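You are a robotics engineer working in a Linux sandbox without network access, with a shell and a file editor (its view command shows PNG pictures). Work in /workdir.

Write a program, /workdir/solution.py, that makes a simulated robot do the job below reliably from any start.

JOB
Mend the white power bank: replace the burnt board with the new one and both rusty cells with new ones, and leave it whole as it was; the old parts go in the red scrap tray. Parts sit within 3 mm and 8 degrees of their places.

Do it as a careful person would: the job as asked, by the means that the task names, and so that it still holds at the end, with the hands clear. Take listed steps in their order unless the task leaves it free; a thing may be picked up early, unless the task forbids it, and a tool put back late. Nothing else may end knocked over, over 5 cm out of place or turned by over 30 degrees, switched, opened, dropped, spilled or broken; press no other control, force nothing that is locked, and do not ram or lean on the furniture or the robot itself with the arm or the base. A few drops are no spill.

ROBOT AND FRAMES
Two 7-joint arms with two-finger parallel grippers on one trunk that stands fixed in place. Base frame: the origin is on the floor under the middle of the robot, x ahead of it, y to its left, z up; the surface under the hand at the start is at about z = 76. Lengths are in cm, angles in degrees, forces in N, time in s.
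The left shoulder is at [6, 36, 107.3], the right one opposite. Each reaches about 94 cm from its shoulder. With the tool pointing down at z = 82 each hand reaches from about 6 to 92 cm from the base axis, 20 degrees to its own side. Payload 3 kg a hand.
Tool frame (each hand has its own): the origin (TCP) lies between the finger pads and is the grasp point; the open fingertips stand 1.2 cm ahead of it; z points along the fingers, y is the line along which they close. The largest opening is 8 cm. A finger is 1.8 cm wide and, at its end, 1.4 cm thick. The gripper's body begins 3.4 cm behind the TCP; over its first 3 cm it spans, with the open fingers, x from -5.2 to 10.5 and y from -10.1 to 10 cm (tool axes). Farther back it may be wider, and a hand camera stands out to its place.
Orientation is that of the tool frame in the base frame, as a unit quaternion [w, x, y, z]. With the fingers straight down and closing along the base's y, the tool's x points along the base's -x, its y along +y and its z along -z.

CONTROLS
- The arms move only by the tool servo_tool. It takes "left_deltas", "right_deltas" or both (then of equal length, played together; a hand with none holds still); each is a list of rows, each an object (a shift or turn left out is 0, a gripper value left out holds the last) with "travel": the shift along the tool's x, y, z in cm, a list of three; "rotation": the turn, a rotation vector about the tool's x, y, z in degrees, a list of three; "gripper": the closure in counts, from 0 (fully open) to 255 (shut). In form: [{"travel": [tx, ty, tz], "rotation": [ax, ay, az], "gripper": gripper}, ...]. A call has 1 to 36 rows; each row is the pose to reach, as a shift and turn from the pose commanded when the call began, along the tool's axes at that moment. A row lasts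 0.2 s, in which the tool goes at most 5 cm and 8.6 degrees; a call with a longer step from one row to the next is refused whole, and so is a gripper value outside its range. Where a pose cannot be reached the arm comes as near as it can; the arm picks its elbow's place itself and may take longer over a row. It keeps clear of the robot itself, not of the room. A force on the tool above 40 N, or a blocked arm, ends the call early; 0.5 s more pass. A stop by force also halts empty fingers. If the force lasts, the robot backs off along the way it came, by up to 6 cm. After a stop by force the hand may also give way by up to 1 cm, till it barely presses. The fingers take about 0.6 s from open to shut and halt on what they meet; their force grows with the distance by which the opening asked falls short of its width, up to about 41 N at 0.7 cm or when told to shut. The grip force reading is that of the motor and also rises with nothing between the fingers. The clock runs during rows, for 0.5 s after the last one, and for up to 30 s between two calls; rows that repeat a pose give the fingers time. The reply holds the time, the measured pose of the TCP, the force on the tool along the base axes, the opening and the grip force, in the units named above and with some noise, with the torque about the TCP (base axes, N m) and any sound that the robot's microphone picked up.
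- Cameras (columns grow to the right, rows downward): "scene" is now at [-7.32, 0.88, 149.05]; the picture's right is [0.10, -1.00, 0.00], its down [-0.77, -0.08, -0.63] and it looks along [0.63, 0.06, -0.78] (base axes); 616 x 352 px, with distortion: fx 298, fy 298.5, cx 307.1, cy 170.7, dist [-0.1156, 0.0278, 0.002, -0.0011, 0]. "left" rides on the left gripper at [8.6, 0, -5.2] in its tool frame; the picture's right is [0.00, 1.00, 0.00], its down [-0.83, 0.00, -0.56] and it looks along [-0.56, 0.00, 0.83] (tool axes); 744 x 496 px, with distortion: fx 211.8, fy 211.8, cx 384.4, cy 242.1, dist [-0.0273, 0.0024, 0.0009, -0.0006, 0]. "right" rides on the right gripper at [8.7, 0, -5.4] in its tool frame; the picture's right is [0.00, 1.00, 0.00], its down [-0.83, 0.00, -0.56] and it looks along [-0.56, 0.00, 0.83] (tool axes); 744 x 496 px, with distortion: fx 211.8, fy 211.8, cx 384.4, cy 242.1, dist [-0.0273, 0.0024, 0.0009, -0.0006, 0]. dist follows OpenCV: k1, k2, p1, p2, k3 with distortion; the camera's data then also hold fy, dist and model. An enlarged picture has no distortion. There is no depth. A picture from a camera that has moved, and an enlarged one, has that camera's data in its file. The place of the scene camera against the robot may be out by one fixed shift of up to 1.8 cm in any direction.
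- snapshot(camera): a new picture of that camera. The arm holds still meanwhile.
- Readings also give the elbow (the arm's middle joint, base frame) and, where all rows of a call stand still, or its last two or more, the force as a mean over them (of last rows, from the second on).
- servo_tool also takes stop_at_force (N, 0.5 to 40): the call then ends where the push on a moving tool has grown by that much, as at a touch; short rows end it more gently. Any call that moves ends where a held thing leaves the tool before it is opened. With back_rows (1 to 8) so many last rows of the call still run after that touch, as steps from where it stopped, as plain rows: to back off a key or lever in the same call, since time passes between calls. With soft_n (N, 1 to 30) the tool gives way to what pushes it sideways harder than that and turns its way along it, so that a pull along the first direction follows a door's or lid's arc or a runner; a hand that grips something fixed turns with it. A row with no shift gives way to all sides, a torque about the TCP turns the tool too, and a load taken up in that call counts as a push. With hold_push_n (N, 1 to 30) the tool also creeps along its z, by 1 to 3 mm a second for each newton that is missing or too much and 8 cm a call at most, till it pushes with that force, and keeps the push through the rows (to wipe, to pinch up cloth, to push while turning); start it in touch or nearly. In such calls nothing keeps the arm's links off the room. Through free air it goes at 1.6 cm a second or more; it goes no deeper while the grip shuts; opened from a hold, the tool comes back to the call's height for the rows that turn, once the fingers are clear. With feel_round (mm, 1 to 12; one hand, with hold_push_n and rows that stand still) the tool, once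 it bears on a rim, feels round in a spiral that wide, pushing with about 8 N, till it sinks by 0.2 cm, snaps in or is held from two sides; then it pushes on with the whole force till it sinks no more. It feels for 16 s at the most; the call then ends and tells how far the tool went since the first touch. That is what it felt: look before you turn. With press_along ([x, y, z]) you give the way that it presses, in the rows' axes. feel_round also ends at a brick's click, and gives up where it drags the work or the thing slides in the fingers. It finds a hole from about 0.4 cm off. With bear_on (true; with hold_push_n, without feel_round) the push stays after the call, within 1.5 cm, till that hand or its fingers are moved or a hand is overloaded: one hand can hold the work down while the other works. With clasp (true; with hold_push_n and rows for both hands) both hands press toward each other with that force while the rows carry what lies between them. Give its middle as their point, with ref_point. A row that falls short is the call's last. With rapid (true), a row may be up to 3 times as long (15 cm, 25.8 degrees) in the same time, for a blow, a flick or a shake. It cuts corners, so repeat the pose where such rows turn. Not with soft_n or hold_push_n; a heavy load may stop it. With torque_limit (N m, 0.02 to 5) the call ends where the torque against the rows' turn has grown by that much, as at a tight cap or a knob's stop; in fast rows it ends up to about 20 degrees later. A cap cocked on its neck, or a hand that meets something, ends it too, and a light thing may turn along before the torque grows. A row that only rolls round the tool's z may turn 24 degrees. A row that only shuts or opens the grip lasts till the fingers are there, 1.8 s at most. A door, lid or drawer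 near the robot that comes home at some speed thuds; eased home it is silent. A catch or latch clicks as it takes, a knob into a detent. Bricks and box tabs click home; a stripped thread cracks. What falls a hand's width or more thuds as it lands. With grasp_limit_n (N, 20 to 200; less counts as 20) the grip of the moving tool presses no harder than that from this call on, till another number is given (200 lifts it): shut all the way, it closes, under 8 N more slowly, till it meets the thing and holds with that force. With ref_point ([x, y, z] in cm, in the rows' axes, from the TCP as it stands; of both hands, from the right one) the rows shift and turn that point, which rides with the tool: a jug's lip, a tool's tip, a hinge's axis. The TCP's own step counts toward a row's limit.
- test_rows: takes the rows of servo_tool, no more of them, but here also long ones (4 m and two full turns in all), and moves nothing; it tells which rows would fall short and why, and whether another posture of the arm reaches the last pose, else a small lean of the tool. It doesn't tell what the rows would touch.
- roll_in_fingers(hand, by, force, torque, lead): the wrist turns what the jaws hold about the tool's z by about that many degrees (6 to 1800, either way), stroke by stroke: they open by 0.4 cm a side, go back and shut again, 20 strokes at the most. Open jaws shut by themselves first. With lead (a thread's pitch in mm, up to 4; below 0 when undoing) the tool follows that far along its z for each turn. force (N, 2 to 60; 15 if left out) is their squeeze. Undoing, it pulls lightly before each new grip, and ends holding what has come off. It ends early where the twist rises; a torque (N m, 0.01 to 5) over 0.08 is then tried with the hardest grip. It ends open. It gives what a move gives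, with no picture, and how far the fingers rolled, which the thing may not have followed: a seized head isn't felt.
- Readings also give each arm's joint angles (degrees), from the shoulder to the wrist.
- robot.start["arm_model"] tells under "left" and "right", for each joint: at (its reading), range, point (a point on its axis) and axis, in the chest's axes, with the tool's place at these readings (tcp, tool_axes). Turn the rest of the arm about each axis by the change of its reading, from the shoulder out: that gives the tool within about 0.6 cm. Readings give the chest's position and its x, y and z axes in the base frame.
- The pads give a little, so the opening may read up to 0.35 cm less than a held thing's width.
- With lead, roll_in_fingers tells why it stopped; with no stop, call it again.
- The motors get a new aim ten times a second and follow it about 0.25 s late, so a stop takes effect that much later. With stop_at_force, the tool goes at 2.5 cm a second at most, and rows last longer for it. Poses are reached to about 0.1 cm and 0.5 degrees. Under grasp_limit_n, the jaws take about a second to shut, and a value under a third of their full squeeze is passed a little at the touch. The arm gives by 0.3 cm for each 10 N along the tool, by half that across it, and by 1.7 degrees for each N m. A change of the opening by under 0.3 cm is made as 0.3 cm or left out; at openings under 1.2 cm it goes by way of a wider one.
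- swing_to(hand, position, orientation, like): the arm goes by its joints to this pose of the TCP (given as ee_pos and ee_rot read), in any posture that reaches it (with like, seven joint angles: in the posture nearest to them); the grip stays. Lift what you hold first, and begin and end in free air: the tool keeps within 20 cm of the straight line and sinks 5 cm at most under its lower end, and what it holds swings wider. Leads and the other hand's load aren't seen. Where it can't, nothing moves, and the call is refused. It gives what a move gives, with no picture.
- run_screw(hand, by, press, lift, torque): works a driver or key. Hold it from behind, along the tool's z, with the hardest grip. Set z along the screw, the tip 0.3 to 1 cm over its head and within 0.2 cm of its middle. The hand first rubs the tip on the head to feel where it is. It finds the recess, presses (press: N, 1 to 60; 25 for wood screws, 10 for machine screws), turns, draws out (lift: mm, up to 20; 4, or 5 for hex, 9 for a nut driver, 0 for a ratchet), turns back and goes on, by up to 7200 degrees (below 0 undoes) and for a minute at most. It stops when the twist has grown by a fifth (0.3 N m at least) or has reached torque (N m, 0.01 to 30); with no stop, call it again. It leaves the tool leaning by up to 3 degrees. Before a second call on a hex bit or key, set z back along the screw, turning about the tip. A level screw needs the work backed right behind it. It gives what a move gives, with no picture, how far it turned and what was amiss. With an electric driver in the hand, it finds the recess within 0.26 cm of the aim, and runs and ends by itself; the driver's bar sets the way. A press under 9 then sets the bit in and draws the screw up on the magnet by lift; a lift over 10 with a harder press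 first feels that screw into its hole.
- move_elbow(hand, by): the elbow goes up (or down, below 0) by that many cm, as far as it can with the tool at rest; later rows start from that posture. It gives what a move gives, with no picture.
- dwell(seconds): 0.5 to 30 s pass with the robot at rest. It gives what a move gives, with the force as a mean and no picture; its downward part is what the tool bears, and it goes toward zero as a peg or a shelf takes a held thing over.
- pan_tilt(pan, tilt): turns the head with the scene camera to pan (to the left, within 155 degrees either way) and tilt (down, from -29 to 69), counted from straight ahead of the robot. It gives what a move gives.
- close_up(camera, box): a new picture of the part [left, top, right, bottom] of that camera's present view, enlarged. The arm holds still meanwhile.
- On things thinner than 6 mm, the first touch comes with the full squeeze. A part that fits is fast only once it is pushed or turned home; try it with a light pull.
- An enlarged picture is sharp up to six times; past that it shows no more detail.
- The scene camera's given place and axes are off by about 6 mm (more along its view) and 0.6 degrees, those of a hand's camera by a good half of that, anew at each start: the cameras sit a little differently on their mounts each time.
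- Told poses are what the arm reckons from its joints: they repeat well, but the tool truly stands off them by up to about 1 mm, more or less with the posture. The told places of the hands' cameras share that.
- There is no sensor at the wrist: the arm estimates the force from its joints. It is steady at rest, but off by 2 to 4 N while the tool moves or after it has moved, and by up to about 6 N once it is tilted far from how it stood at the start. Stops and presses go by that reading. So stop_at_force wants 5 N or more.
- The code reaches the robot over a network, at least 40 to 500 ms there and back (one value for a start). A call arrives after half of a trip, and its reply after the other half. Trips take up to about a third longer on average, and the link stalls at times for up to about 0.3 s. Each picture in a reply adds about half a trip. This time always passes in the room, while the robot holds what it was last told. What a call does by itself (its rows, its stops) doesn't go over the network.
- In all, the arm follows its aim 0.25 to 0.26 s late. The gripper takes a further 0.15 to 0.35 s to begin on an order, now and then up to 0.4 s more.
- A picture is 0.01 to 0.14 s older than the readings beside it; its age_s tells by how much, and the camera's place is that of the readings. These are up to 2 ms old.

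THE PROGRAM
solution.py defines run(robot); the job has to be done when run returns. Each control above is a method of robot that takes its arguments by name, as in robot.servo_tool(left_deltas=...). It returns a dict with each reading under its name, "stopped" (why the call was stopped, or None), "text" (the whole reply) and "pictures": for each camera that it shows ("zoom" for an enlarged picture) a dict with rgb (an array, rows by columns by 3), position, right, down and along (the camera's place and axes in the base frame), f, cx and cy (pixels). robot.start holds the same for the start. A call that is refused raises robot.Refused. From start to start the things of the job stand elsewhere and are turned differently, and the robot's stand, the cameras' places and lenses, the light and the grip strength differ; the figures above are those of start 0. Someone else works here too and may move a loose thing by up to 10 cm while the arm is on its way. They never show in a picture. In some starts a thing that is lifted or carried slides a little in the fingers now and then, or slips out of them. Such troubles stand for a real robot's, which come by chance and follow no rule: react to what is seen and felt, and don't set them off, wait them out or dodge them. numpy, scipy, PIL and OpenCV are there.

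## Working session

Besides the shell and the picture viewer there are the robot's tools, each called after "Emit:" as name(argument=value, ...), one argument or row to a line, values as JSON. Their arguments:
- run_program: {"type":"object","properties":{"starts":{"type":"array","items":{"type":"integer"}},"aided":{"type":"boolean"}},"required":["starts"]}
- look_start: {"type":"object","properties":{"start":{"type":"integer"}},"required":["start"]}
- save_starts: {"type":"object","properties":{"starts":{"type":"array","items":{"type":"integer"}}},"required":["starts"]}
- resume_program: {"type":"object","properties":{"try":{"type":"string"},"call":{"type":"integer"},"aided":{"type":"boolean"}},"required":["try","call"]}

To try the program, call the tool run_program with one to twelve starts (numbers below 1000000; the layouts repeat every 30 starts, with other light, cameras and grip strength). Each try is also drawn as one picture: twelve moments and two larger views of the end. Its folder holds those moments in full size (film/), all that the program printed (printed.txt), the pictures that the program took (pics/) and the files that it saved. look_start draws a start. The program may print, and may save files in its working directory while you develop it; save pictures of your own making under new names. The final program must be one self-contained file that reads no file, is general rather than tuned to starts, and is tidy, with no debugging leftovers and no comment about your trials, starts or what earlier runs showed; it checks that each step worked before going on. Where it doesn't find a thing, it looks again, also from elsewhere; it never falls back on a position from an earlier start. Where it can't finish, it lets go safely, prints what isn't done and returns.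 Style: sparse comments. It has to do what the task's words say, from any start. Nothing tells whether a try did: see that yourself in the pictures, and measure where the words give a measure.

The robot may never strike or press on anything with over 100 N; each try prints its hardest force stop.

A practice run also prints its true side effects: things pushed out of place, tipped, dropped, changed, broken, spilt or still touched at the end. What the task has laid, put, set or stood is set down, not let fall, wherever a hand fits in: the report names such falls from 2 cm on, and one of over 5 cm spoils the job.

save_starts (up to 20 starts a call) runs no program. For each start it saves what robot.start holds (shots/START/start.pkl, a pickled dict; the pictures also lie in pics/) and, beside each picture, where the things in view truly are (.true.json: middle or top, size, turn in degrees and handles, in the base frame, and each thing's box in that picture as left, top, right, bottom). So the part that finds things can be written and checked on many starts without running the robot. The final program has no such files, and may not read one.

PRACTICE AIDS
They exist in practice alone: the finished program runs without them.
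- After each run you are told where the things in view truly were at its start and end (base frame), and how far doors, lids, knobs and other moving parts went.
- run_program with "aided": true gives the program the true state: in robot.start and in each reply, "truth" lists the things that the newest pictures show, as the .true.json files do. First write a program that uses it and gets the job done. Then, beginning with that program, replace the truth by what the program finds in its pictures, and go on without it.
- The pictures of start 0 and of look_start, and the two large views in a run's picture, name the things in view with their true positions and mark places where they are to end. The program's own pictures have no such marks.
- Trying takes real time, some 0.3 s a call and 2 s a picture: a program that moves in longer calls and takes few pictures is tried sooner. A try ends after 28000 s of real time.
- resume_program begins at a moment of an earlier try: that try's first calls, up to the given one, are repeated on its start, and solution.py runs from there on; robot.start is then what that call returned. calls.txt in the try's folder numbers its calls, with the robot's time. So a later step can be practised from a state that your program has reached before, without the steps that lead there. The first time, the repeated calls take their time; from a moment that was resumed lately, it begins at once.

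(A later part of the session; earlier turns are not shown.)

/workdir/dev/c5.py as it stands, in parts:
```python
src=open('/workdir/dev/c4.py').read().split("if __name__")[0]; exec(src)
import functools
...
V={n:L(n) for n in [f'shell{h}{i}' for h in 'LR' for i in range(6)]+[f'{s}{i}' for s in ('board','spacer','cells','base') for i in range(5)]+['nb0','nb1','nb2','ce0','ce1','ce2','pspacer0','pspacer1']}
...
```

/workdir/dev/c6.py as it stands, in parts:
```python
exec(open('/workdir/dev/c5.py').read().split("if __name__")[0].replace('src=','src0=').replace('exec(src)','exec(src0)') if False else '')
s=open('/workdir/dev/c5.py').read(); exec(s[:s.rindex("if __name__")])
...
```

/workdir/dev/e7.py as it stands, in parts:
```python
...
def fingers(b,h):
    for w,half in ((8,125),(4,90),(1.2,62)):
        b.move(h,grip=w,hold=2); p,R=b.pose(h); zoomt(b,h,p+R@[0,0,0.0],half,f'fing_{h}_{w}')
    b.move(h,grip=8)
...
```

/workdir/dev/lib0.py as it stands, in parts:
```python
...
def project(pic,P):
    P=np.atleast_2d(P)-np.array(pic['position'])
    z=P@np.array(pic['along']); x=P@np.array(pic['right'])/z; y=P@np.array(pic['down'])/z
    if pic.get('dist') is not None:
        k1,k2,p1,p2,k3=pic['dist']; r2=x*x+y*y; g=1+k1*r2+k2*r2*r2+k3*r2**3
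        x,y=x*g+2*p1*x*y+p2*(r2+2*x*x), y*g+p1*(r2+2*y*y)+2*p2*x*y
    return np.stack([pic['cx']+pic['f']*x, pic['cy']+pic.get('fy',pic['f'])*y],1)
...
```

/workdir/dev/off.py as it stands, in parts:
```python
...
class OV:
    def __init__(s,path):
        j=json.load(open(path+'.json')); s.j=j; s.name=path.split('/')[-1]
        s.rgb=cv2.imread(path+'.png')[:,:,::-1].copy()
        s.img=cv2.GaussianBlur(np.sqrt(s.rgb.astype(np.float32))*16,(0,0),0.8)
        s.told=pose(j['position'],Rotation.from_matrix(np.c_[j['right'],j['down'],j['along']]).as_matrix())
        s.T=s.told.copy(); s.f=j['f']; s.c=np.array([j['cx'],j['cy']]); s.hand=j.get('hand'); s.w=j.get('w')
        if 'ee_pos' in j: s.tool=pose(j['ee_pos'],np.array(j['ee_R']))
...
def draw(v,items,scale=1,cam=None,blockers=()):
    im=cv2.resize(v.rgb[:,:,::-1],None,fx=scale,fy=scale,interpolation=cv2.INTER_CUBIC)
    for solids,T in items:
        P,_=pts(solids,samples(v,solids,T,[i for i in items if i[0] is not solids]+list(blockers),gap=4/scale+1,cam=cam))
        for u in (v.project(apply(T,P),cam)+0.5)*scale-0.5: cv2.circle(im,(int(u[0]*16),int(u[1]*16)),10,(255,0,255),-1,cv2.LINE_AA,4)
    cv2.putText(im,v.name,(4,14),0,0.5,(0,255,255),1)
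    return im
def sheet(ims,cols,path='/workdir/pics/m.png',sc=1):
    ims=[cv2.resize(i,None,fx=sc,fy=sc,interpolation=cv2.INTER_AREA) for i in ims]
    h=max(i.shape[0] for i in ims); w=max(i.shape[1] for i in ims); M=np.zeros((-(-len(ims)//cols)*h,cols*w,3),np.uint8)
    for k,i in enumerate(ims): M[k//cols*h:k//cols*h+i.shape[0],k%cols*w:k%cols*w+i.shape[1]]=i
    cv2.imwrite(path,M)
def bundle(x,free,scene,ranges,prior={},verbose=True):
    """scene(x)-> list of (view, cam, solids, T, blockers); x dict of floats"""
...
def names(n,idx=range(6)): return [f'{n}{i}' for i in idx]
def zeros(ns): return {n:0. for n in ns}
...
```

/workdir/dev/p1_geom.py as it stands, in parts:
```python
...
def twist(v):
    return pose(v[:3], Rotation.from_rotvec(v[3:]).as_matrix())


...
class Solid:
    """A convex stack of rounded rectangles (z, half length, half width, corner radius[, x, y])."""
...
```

```bash
cd /workdir; cat > dev/c7.py <<'EOF'
s=open('/workdir/dev/c5.py').read(); exec(s[:s.rindex("if __name__")])
for n,v in V.items():
    d=np.array(v.j['position'])-v.told[:3,3]; o=vec(x,'v'+n+'_')[:3]
    print(f'{n:9s}',o,d,o-d,v.j['age_s'] if 'age_s' in v.j else '', np.round(v.j['joints']))
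EOF
python3 dev/c7.py; cat runs/012_start0/base0.json; head -30 runs/012_start0/calls.txt
```

```text
shellL0   [0.002 0.012 0.01 ] [ 0.072  0.093 -0.125] [-0.069 -0.081  0.135] 0.025 [ 16.  15.  14. 120.  -5.  46.  78.]
shellL1   [ 0.037 -0.069  0.037] [ 0.141  0.009 -0.099] [-0.104 -0.078  0.136] 0.048 [ 12.  15.  20. 121.  -7.  45.  36.]
shellL2   [0.005 0.017 0.028] [ 0.114  0.025 -0.109] [-0.109 -0.008  0.137] 0.041 [ 11.  27.  25. 104. -14.  52.  -4.]
shellL3   [-0.003  0.004  0.014] [ 0.022 -0.015 -0.133] [-0.024  0.019  0.147] 0.035 [ -17.   20.   51.  120.  -21.   49. -134.]
shellL4   [ 0.004 -0.004  0.006] [ 0.042 -0.029 -0.14 ] [-0.039  0.025  0.146] 0.044 [-13.   8.  50. 128.  -8.  47. -93.]
shellL5   [0.022 0.016 0.001] [ 0.108 -0.011 -0.1  ] [-0.085  0.026  0.101] 0.027 [ -3.  20.  38. 118. -16.  48. -46.]
shellR0   [0.013 0.013 0.026] [-0.019 -0.074  0.025] [0.032 0.087 0.001] 0.048 [ 28.  26.  11. 104.  -6.  52.  88.]
shellR1   [-0.006  0.007  0.02 ] [-0.07  -0.131  0.026] [ 0.064  0.138 -0.006] 0.048 [ 24.  26.  19. 104. -10.  52.  47.]
shellR2   [-0.001 -0.024  0.026] [-0.046 -0.163  0.016] [0.045 0.139 0.009] 0.038 [ 22.  40.  24.  84. -17.  60.   5.]
shellR3   [0.011 0.017 0.011] [-0.024 -0.141  0.022] [ 0.035  0.158 -0.011] 0.025 [ 13.  31.  33. 100. -21.  54. -36.]
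shellR4   [-0.003  0.007  0.006] [-0.014 -0.098  0.013] [ 0.012  0.105 -0.007] 0.031 [ 11.  34.  42.  95. -26.  61. -75.]
shellR5   [-0.004 -0.     0.031] [ 0.005 -0.11   0.037] [-0.009  0.11  -0.006] 0.051 [  -3.   35.   50.  102.  -31.   58. -120.]
board0    [ 0.037 -0.002  0.005] [ 0.075 -0.019 -0.149] [-0.038  0.017  0.154] 0.043 [ -2.  28.  42. 112. -24.  49. -38.]
board1    [-0.01  -0.061  0.012] [ 0.1   -0.039 -0.15 ] [-0.109 -0.022  0.162] 0.019 [ -2.  18.  34. 122. -15.  44.  -3.]
board2    [ 0.065 -0.052  0.04 ] [ 0.182  0.007 -0.128] [-0.118 -0.059  0.168] 0.02 [  4.  16.  28. 124. -10.  43.  40.]
board3    [ 0.04   0.013 -0.003] [ 0.159  0.026 -0.174] [-0.118 -0.014  0.17 ] 0.02 [  6.  28.  24. 105. -14.  50.  37.]
board4    [-0.001 -0.023  0.018] [ 0.085 -0.049 -0.126] [-0.086  0.026  0.143] 0.04 [-10.  22.  43. 120. -21.  46. -44.]
spacer0   [-0.069  0.007  0.008] [-0.024  0.045 -0.132] [-0.045 -0.038  0.14 ] 0.043 [ -5.  30.  46. 111. -27.  51. -35.]
spacer1   [-0.015 -0.053  0.016] [ 0.096 -0.037 -0.096] [-0.111 -0.016  0.112] 0.042 [ -7.  20.  39. 121. -18.  45.  -1.]
spacer2   [ 0.031 -0.05   0.029] [ 0.129 -0.002 -0.111] [-0.099 -0.048  0.14 ] 0.029 [  0.  17.  32. 123. -13.  43.  41.]
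spacer3   [ 0.088 -0.007  0.006] [ 0.187 -0.077 -0.156] [-0.099  0.07   0.161] 0.049 [  1.  29.  30. 104. -18.  51.  39.]
spacer4   [-0.108 -0.     0.009] [-0.023 -0.018 -0.105] [-0.084  0.018  0.114] 0.043 [-15.  24.  49. 119. -26.  47. -41.]
cells0    [ 0.004 -0.006 -0.002] [ 0.078 -0.025 -0.102] [-0.074  0.019  0.1  ] 0.021 [-98. -32. 131. 111.  31.  50. -72.]
cells1    [-0.013 -0.055  0.013] [ 0.127 -0.035 -0.123] [-0.14  -0.02   0.136] 0.047 [-92. -30. 121. 120.  35.  49. -37.]
cells2    [ 0.019 -0.038  0.002] [ 0.15   0.034 -0.124] [-0.13  -0.072  0.127] 0.047 [-84. -36. 113. 121.  43.  52.   3.]
cells3    [ 0.047 -0.012  0.019] [ 0.178 -0.001 -0.066] [-0.132 -0.011  0.085] 0.017 [-102.  -46.  120.  102.   46.   60.    1.]
cells4    [-0.027  0.041 -0.035] [ 0.087  0.09  -0.134] [-0.114 -0.049  0.1  ] 0.024 [-99. -26. 129. 119.  28.  46. -76.]
base0     [ 0.073 -0.024 -0.   ] [ 0.154 -0.05  -0.107] [-0.08   0.026  0.107] 0.041 [-99. -33. 132. 111.  32.  50. -73.]
base1     [ 0.017 -0.052  0.02 ] [ 0.15  -0.057 -0.105] [-0.134  0.005  0.125] 0.017 [-93. -31. 122. 120.  37.  48. -38.]
base2     [ 0.002 -0.048  0.003] [ 0.136  0.022 -0.163] [-0.134 -0.07   0.166] 0.024 [-85. -37. 114. 121.  45.  52.   3.]
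base3     [-0.003 -0.007  0.01 ] [ 0.146  0.034 -0.114] [-0.149 -0.041  0.124] 0.037 [-103.  -46.  122.  103.   46.   59.    1.]
base4     [-0.001 -0.015  0.008] [ 0.116 -0.022 -0.13 ] [-0.117  0.007  0.138] 0.037 [-99. -28. 130. 120.  30.  45. -78.]
nb0       [ 0.023 -0.009 -0.001] [ 0.    -0.144  0.049] [ 0.023  0.135 -0.05 ] 0.033 [-17.  27.  40. 113. -23.  48. -54.]
nb1       [-0.023 -0.013 -0.008] [-0.068 -0.119  0.019] [ 0.045  0.106 -0.027] 0.022 [-14.  22.  32. 116. -16.  46. -17.]
nb2       [0.    0.022 0.011] [-0.1   -0.084  0.017] [ 0.1    0.106 -0.006] 0.026 [ -3.  33.  21.  97. -14.  52.  23.]
ce0       [0.027 0.    0.013] [-0.007 -0.08   0.051] [ 0.034  0.08  -0.038] 0.026 [  4.  -2.  32. 146.   2.  35.  35.]
ce1       [ 0.005 -0.003 -0.009] [-0.027 -0.092  0.032] [ 0.033  0.089 -0.041] 0.046 [  4.   7.  33. 136.  -6.  39.  -5.]
ce2       [-0.033  0.003  0.   ] [-0.092 -0.117 -0.001] [0.059 0.12  0.001] 0.032 [  2.  -2.  34. 145.   2.  36. -56.]
pspacer0  [ 0.006 -0.003  0.006] [ 0.078 -0.013 -0.143] [-0.072  0.01   0.149] 0.021 [-33. -13.  60. 157.  23.  31. -84.]
pspacer1  [-0.006  0.003  0.003] [ 0.104 -0.04  -0.122] [-0.11   0.043  0.125] 0.041 [-42. -19.  66. 158.  32.  33. -49.]
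{"position": [55.09, 7.64, 95.78], "right": [1.0, 0.0012, 0.0007], "down": [0.0005, -0.8279, 0.5609], "along": [0.0012, -0.5609, -0.8279], "f": 768.0, "cx": 369.0, "cy": 645.3, "age_s": 0.041, "ee_pos": [54.95, -0.94, 90.49], "ee_R": [[0.0, 0.9999999999999999, 0.0], [0.9999839952946165, 0.0, 0.005657663353025789], [0.005657663353025789, 0.0, -0.9999839952946166]], "w": 8.0, "hand": "left", "joints": [-98.8, -33.1, 132.3, 111.4, 31.6, 49.7, -73.3]}1 1.6 s servo_tool
2 3.3 s servo_tool
3 4.8 s servo_tool
4 5.2 s close_up
5 7.7 s servo_tool
6 8.2 s close_up
7 10.3 s servo_tool
8 10.8 s close_up
9 12.9 s servo_tool
10 15.2 s servo_tool
11 15.6 s close_up
12 18.0 s servo_tool
13 18.4 s close_up
14 20.8 s servo_tool
15 21.2 s close_up
16 23.6 s servo_tool
17 24.0 s close_up
18 26.4 s servo_tool
19 26.8 s close_up
20 29.1 s servo_tool
21 29.5 s close_up
22 33.1 s servo_tool
23 35.5 s servo_tool
24 35.9 s close_up
25 39.0 s servo_tool
26 39.5 s close_up
27 42.1 s servo_tool
28 42.5 s close_up
29 45.0 s servo_tool
30 45.4 s close_up
```

```bash
cd /workdir; cat > dev/c8.py <<'EOF'
s=open('/workdir/dev/c5.py').read(); exec(s[:s.rindex("if __name__")])
X=x
F=[OV(R+f'fing_{h}_{w}') for h in ('left','right') for w in (8,4,1.2)]
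def span(z,hx,y0,y1,s,w): return (z,hx,(y1-y0)/2,0,0,s*(w/2+(y0+y1)/2))
def fingers(x,w):
    out=[]
    for s in (-1,1):
        out.append(Solid([span(x['z0'],x['hx'],x['y0'],x['y1'],s,w),span(x['z1'],x['hx'],x['y0'],x['y1'],s,w),span(1.22,x['hx']-0.35,x['y0'],x['y1'],s,w)]))
        out.append(Solid([span(x['z0'],x['hm'],x['y1'],x['y2a'],s,w),span(x['z1'],x['hm'],x['y1'],x['y2'],s,w),span(1.22,x['hm']-0.35,x['y1'],x['y2'],s,w)]))
        out.append(Solid([span(-2.0,x['hb'],x['b0'],x['b1'],s,w),span(x['za'],x['ha'],x['a0'],x['a1'],s,w)]))
    return out
x=dict(z0=-0.5,z1=0.98,hx=0.87,y0=-0.05,y1=0.93,hm=0.87,y2=1.4,y2a=1.38,hb=0.95,b0=1.5,b1=2.6,za=-0.53,ha=0.88,a0=0.8,a1=1.52)
d=list(x)
for h in ('left','right'): x.update(zeros(names(h)))
def scene(x): return [(v,MOUNT@twist(vec(X,v.hand))@twist(vec(x,v.hand)),fingers(x,v.w),np.eye(4),[]) for v in F]
pr={k:0.3 for k in d}; pr.update({k:0.01 for k in x if k[:-1] in('left','right') and k[-1] in '012'}); pr.update({k:0.0005 for k in x if k[:-1] in('left','right') and k[-1] in '345'})
x=bundle(x,list(x),scene,[12,10,8,6,4,3,3],pr)
print({k:round(float(x[k]),3) for k in d},[v.w for v in F]); print(vec(x,'left'),vec(x,'right'))
sheet([draw(v,[(s,T)],cam=c,scale=1.2) for v,c,s,T,_ in scene(x)],2)
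EOF
python3 dev/c8.py
```

```text
med|r| per item [0.64 0.44 0.43 0.45 0.42 0.45]
{'z0': -0.493, 'z1': 1.026, 'hx': 0.877, 'y0': -0.002, 'y1': 0.943, 'hm': 0.879, 'y2': 1.411, 'y2a': 1.417, 'hb': 1.013, 'b0': 1.64, 'b1': 2.392, 'za': -0.538, 'ha': 0.905, 'a0': 0.802, 'a1': 1.56} [8.0, 4.0, 1.2, 8.0, 4.0, 1.2]
[-0.033  0.     0.    -0.    -0.001  0.001] [ 0.003 -0.001 -0.001  0.     0.    -0.   ]
```

View /workdir/pics/m.png

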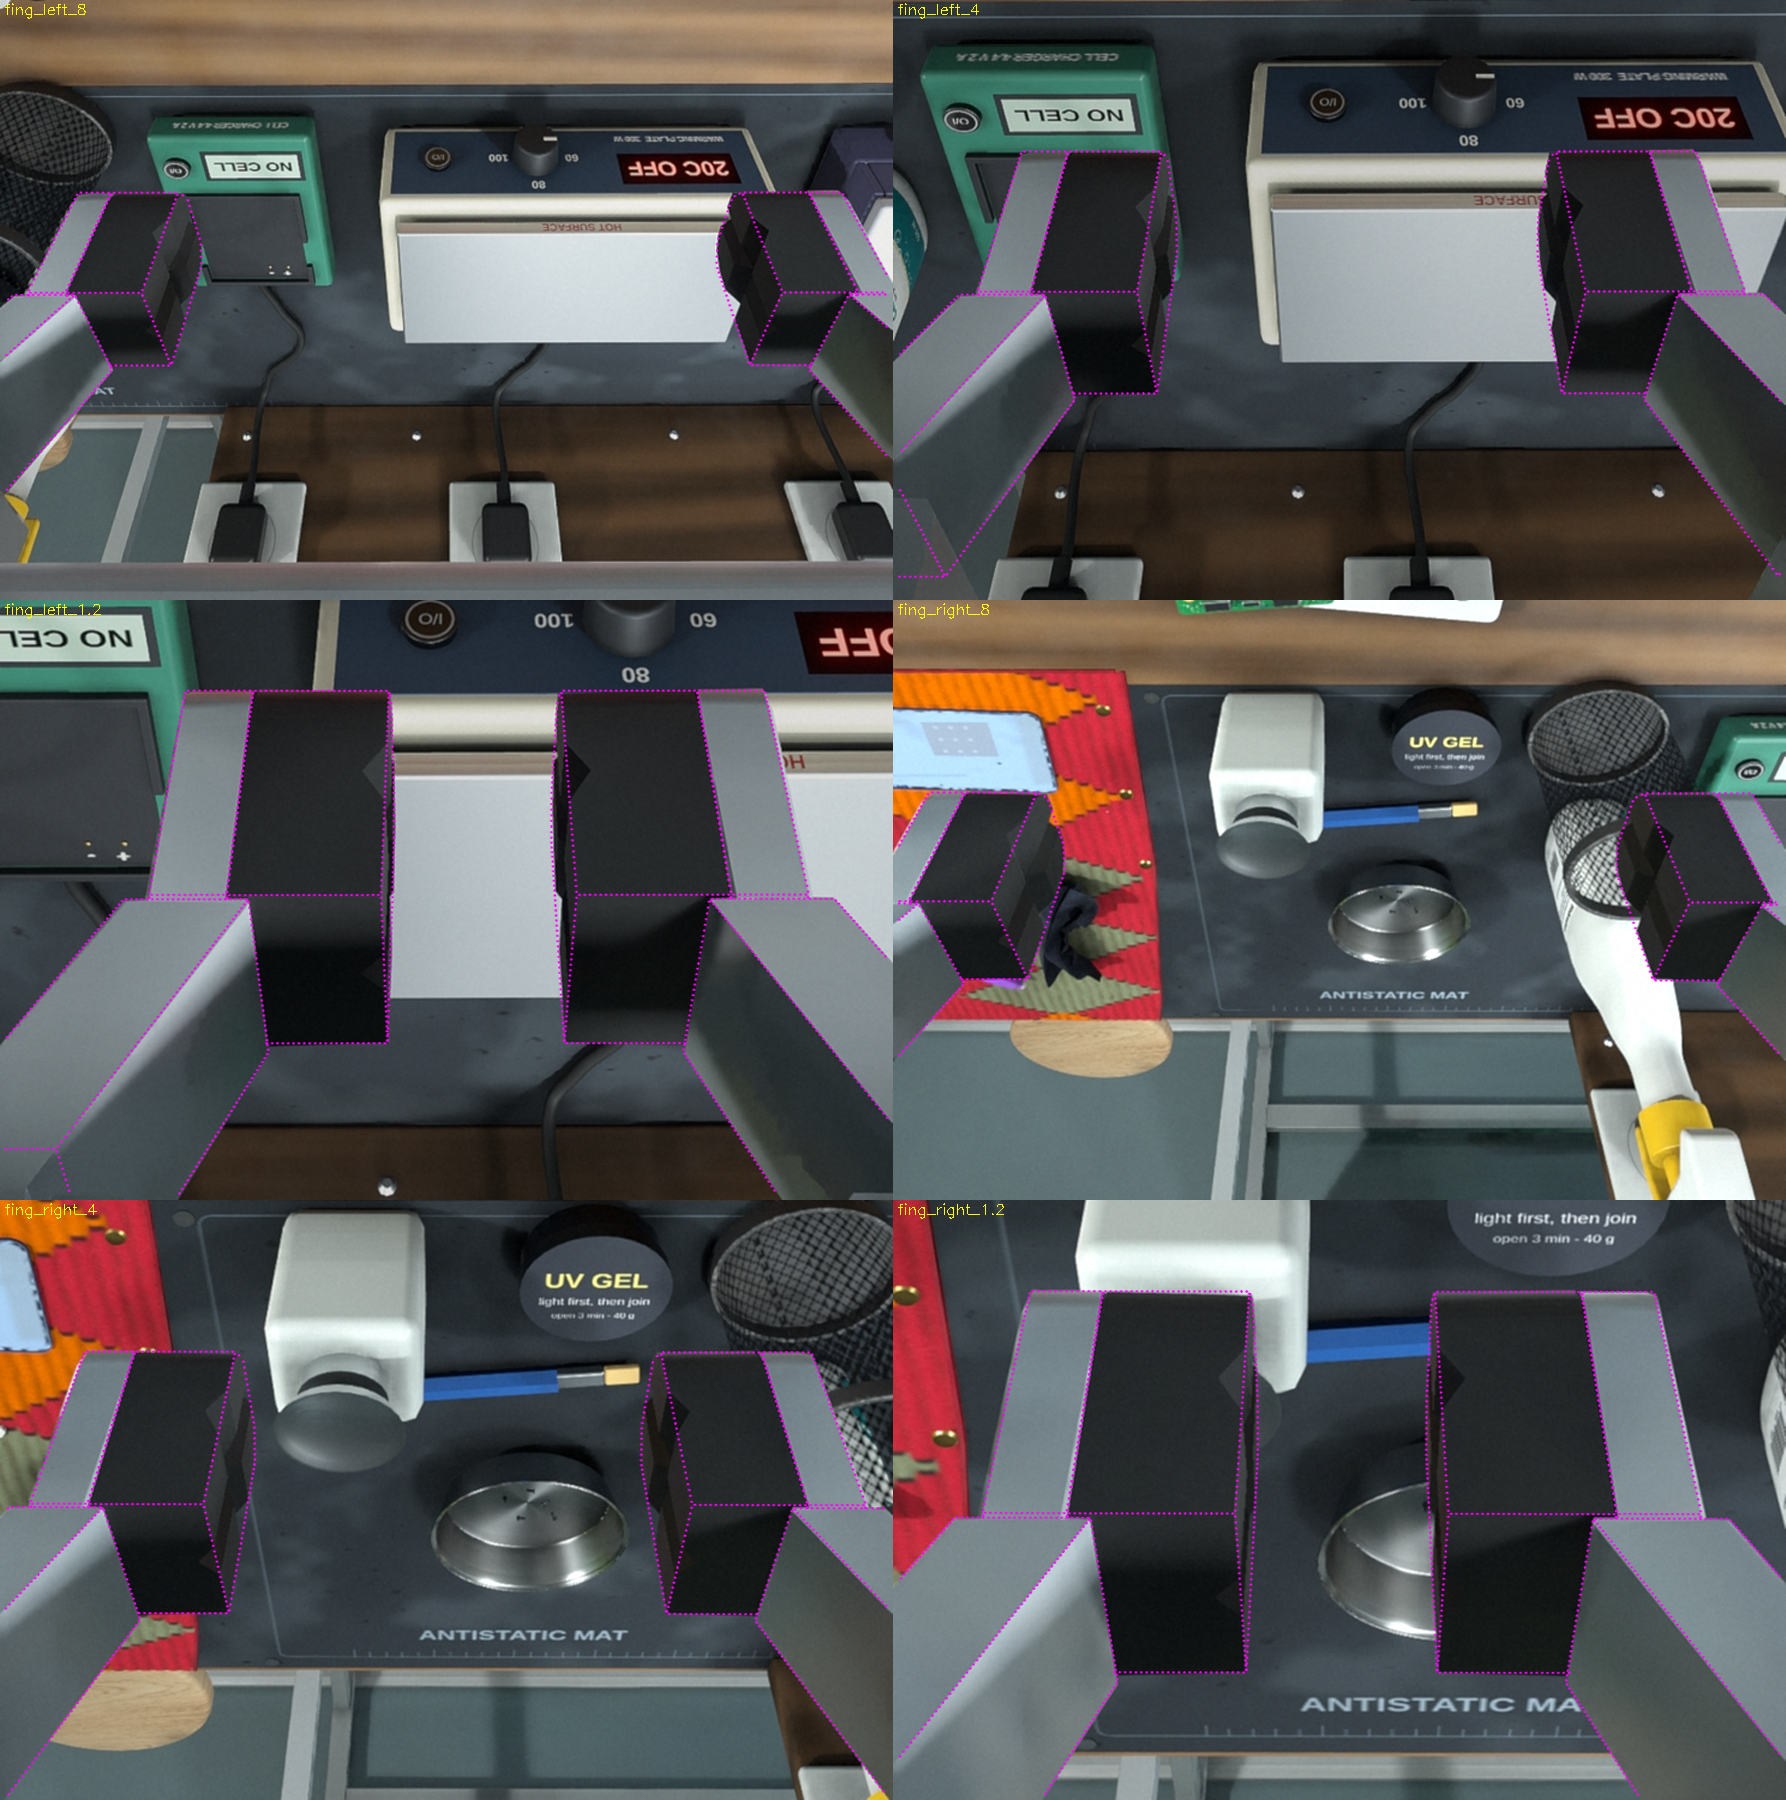

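```bash
cd /workdir; cat > dev/k1.py <<'EOF'
import pickle,json,numpy as np,cv2
exec(open('/workdir/dev/lib0.py').read())
np.set_printoptions(precision=2,suppress=True,linewidth=200)
ims=[]
for s in range(30):
    st=pickle.load(open(f'shots/{s}/start.pkl','rb'))
    th=[t for c in ('scene','left','right') for t in json.load(open(f'shots/{s}/pics/000_{c}.true.json'))['things']]
    c=np.array([t for t in th if t['name']=='white outer shell'][0]['centre']); c[2]=0
    pts={'white':c+[0.7,3.2,87.3],'blue':c+[-4.2,0,77.8],'red':c+[0,18.5,76.4],'wood':c+[-12,18,76]}
    line=f'{s:2d} '
    for cam in ('left','right','scene'):
        p=st['pictures'][cam]; im=cv2.blur(p['rgb'].astype(np.float32),(2,2))
        if cam=='scene': pts['white']=c+[-1.45,0,82]
        for k,P in pts.items():
            if cam=='right' and k!='white': continue
            u=project(p,P)[0].round().astype(int)
            if 0<=u[0]<im.shape[1] and 0<=u[1]<im.shape[0]: line+=f'{k[0]}{cam[0]} {im[u[1],u[0]].astype(int)} '
    print(line)
    p=st['pictures']['scene']; u=project(p,c+[5,0,76])[0].astype(int); ims.append(cv2.resize(p['rgb'][max(0,u[1]-70):u[1]+70,max(0,u[0]-150):u[0]+150,::-1],(390,182),interpolation=cv2.INTER_CUBIC))
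cv2.imwrite('pics/m.png',np.vstack([np.hstack(ims[i:i+5]) for i in range(0,30,5)]))
EOF
python3 dev/k1.py
```

```text
 0 wl [230 236 234] bl [ 85  91 101] rl [187  65  58] wl [99 81 63] wr [236 244 245] ws [105 112 112] bs [ 46  75 113] rs [179  66  60] ws [85 69 54] 
 1 wl [249 254 251] bl [ 62  87 121] rl [238 110 103] wl [101  81  69] wr [254 254 255] ws [121 126 126] bs [19 38 64] rs [215  90  85] ws [113  95  75] 
 2 wl [224 251 255] bl [ 60  96 150] rl [205  93  92] wl [104  94  83] wr [233 246 249] ws [126 138 142] bs [ 40  77 124] rs [205  89  85] ws [92 77 63] 
 3 wl [222 230 230] bl [ 70  95 134] rl [208  87  81] wl [95 79 64] wr [242 249 247] ws [94 94 89] bs [31 36 48] rs [174  58  53] ws [102  82  64] 
 4 wl [156 169 179] bl [37 61 96] rl [193  75  74] wl [92 77 67] wr [178 188 191] ws [77 90 98] bs [30 56 90] rs [172  74  75] ws [93 85 76] 
 5 wl [245 242 238] bl [ 57  81 116] rl [236  96  89] wl [107  82  64] wr [241 250 249] ws [71 78 93] bs [94 77 66] rs [221  82  74] ws [126  98  75] 
 6 wl [168 177 186] bl [35 61 96] rl [207  87  84] wl [100  84  73] wr [178 187 188] ws [68 71 70] bs [24 41 68] rs [229  91  86] ws [125 109  90] 
 7 wl [171 180 179] bl [38 60 91] rl [209  93  87] wl [107  89  73] wr [169 172 171] ws [76 76 72] bs [37 60 88] rs [210  81  74] ws [108  86  70] 
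 8 wl [255 238 219] bl [ 91 102 128] rl [252  88  74] wl [109  73  55] wr [240 244 249] ws [140 134 127] bs [ 59  87 124] rs [229  84  74] ws [108  78  59] 
 9 wl [225 233 226] bl [ 76  94 125] rl [219  79  68] wl [104  82  64] wr [217 213 207] ws [116 119 117] bs [ 42  69 105] rs [203  85  79] ws [98 80 68] 
10 wl [242 247 246] bl [ 77 108 153] rl [212  81  74] wl [106  88  71] wr [237 244 244] ws [99 97 92] bs [25 41 59] rs [210  72  64] ws [126 101  79] 
11 wl [205 208 209] bl [ 49  73 103] rl [192  86  82] wl [84 67 53] wr [169 165 160] ws [124 128 128] bs [23 44 70] rs [206  81  76] ws [109  90  69] 
12 wl [207 199 192] bl [ 48  71 104] rl [217  92  84] wl [111  84  67] wr [212 225 227] ws [126 127 123] bs [ 45  73 108] rs [219  85  76] ws [120  95  76] 
13 wl [187 180 164] bl [ 55  75 102] rl [209  77  65] wl [87 62 44] wr [242 242 229] ws [93 91 77] bs [23 37 54] rs [232  91  77] ws [116  90  65] 
14 wl [194 197 188] bl [ 57  79 110] rl [216  84  74] wl [92 71 53] wr [232 229 224] ws [129 126 119] bs [33 76 67] rs [254 110  95] ws [141 108  81] 
15 wl [205 218 206] bl [ 60  94 132] rl [225  94  82] wl [122 102  78] wr [201 201 187] ws [140 136 123] bs [ 50  79 111] rs [241  99  85] ws [122  95  72] 
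16 wl [214 222 223] bl [ 68  93 133] rl [250 100  93] wl [117  94  77] wr [210 215 210] ws [112 107 102] bs [28 40 61] rs [244  93  83] ws [137 103  78] 
17 wl [228 231 231] bl [ 61  83 118] rl [201  73  67] wl [91 72 59] wr [243 254 254] ws [76 70 62] bs [51 47 47] rs [185  61  54] ws [105  83  63] 
18 wl [220 226 229] bl [ 56  83 124] rl [224 100  96] wl [113  94  82] ws [135 144 147] bs [ 52  85 129] rs [241 101  96] ws [127 107  92] 
19 wl [132 126 121] bl [29 46 72] rl [183  77  74] wl [84 67 55] wr [198 208 215] ws [68 68 68] bs [25 30 40] rs [216  84  79] ws [135 111  90] 
20 wl [232 252 255] bl [ 57  92 141] rl [230 115 110] wl [108  95  80] ws [78 71 65] bs [58 50 45] rs [209  82  71] ws [113  90  69] 
21 wl [180 185 182] bl [ 64  87 121] rl [204  86  80] wl [86 69 54] wr [183 185 179] ws [116 114 110] bs [31 39 54] rs [222  80  71] ws [113  87  65] 
22 wl [237 240 235] bl [ 88 108 140] rl [213  83  74] wl [98 77 60] wr [207 194 192] ws [113 123 122] bs [24 52 84] rs [203  91  86] ws [79 64 48] 
23 wl [183 193 195] bl [ 52  79 119] rl [201  79  74] wl [101  85  71] wr [127 129 124] ws [89 94 93] bs [37 63 97] rs [194  74  69] ws [100  82  67] 
24 wl [245 251 250] bl [ 80 105 143] rl [223  82  72] wl [104  83  65] wr [244 245 241] ws [119 116 111] bs [28 44 67] rs [212  72  61] ws [109  83  61] 
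25 wl [194 207 209] bl [ 62  90 131] rl [214  91  86] wl [94 78 64] wr [208 217 219] ws [123 124 119] bs [25 40 64] rs [230  93  87] ws [120  98  78] 
26 wl [216 218 214] bl [ 67  93 131] rl [220  90  82] wl [104  83  66] wr [246 246 242] ws [118 117 111] bs [22 39 62] rs [232  91  80] ws [119  92  71] 
27 wl [254 254 254] bl [ 76 107 148] rl [234  96  87] wl [108  88  71] wr [193 197 197] ws [117 122 116] bs [ 41  68 102] rs [201  76  70] ws [84 65 46] 
28 wl [253 254 254] bl [113 142 181] rl [179  65  62] wr [220 239 249] ws [119 125 127] bs [ 40  68 104] rs [190  65  60] ws [105  84  69] 
29 wl [204 211 207] bl [ 62  86 121] rl [232  98  89] wl [104  85  68] wr [202 211 209] ws [101  97  90] bs [21 33 50] rs [216  75  65] ws [116  87  64] 
```

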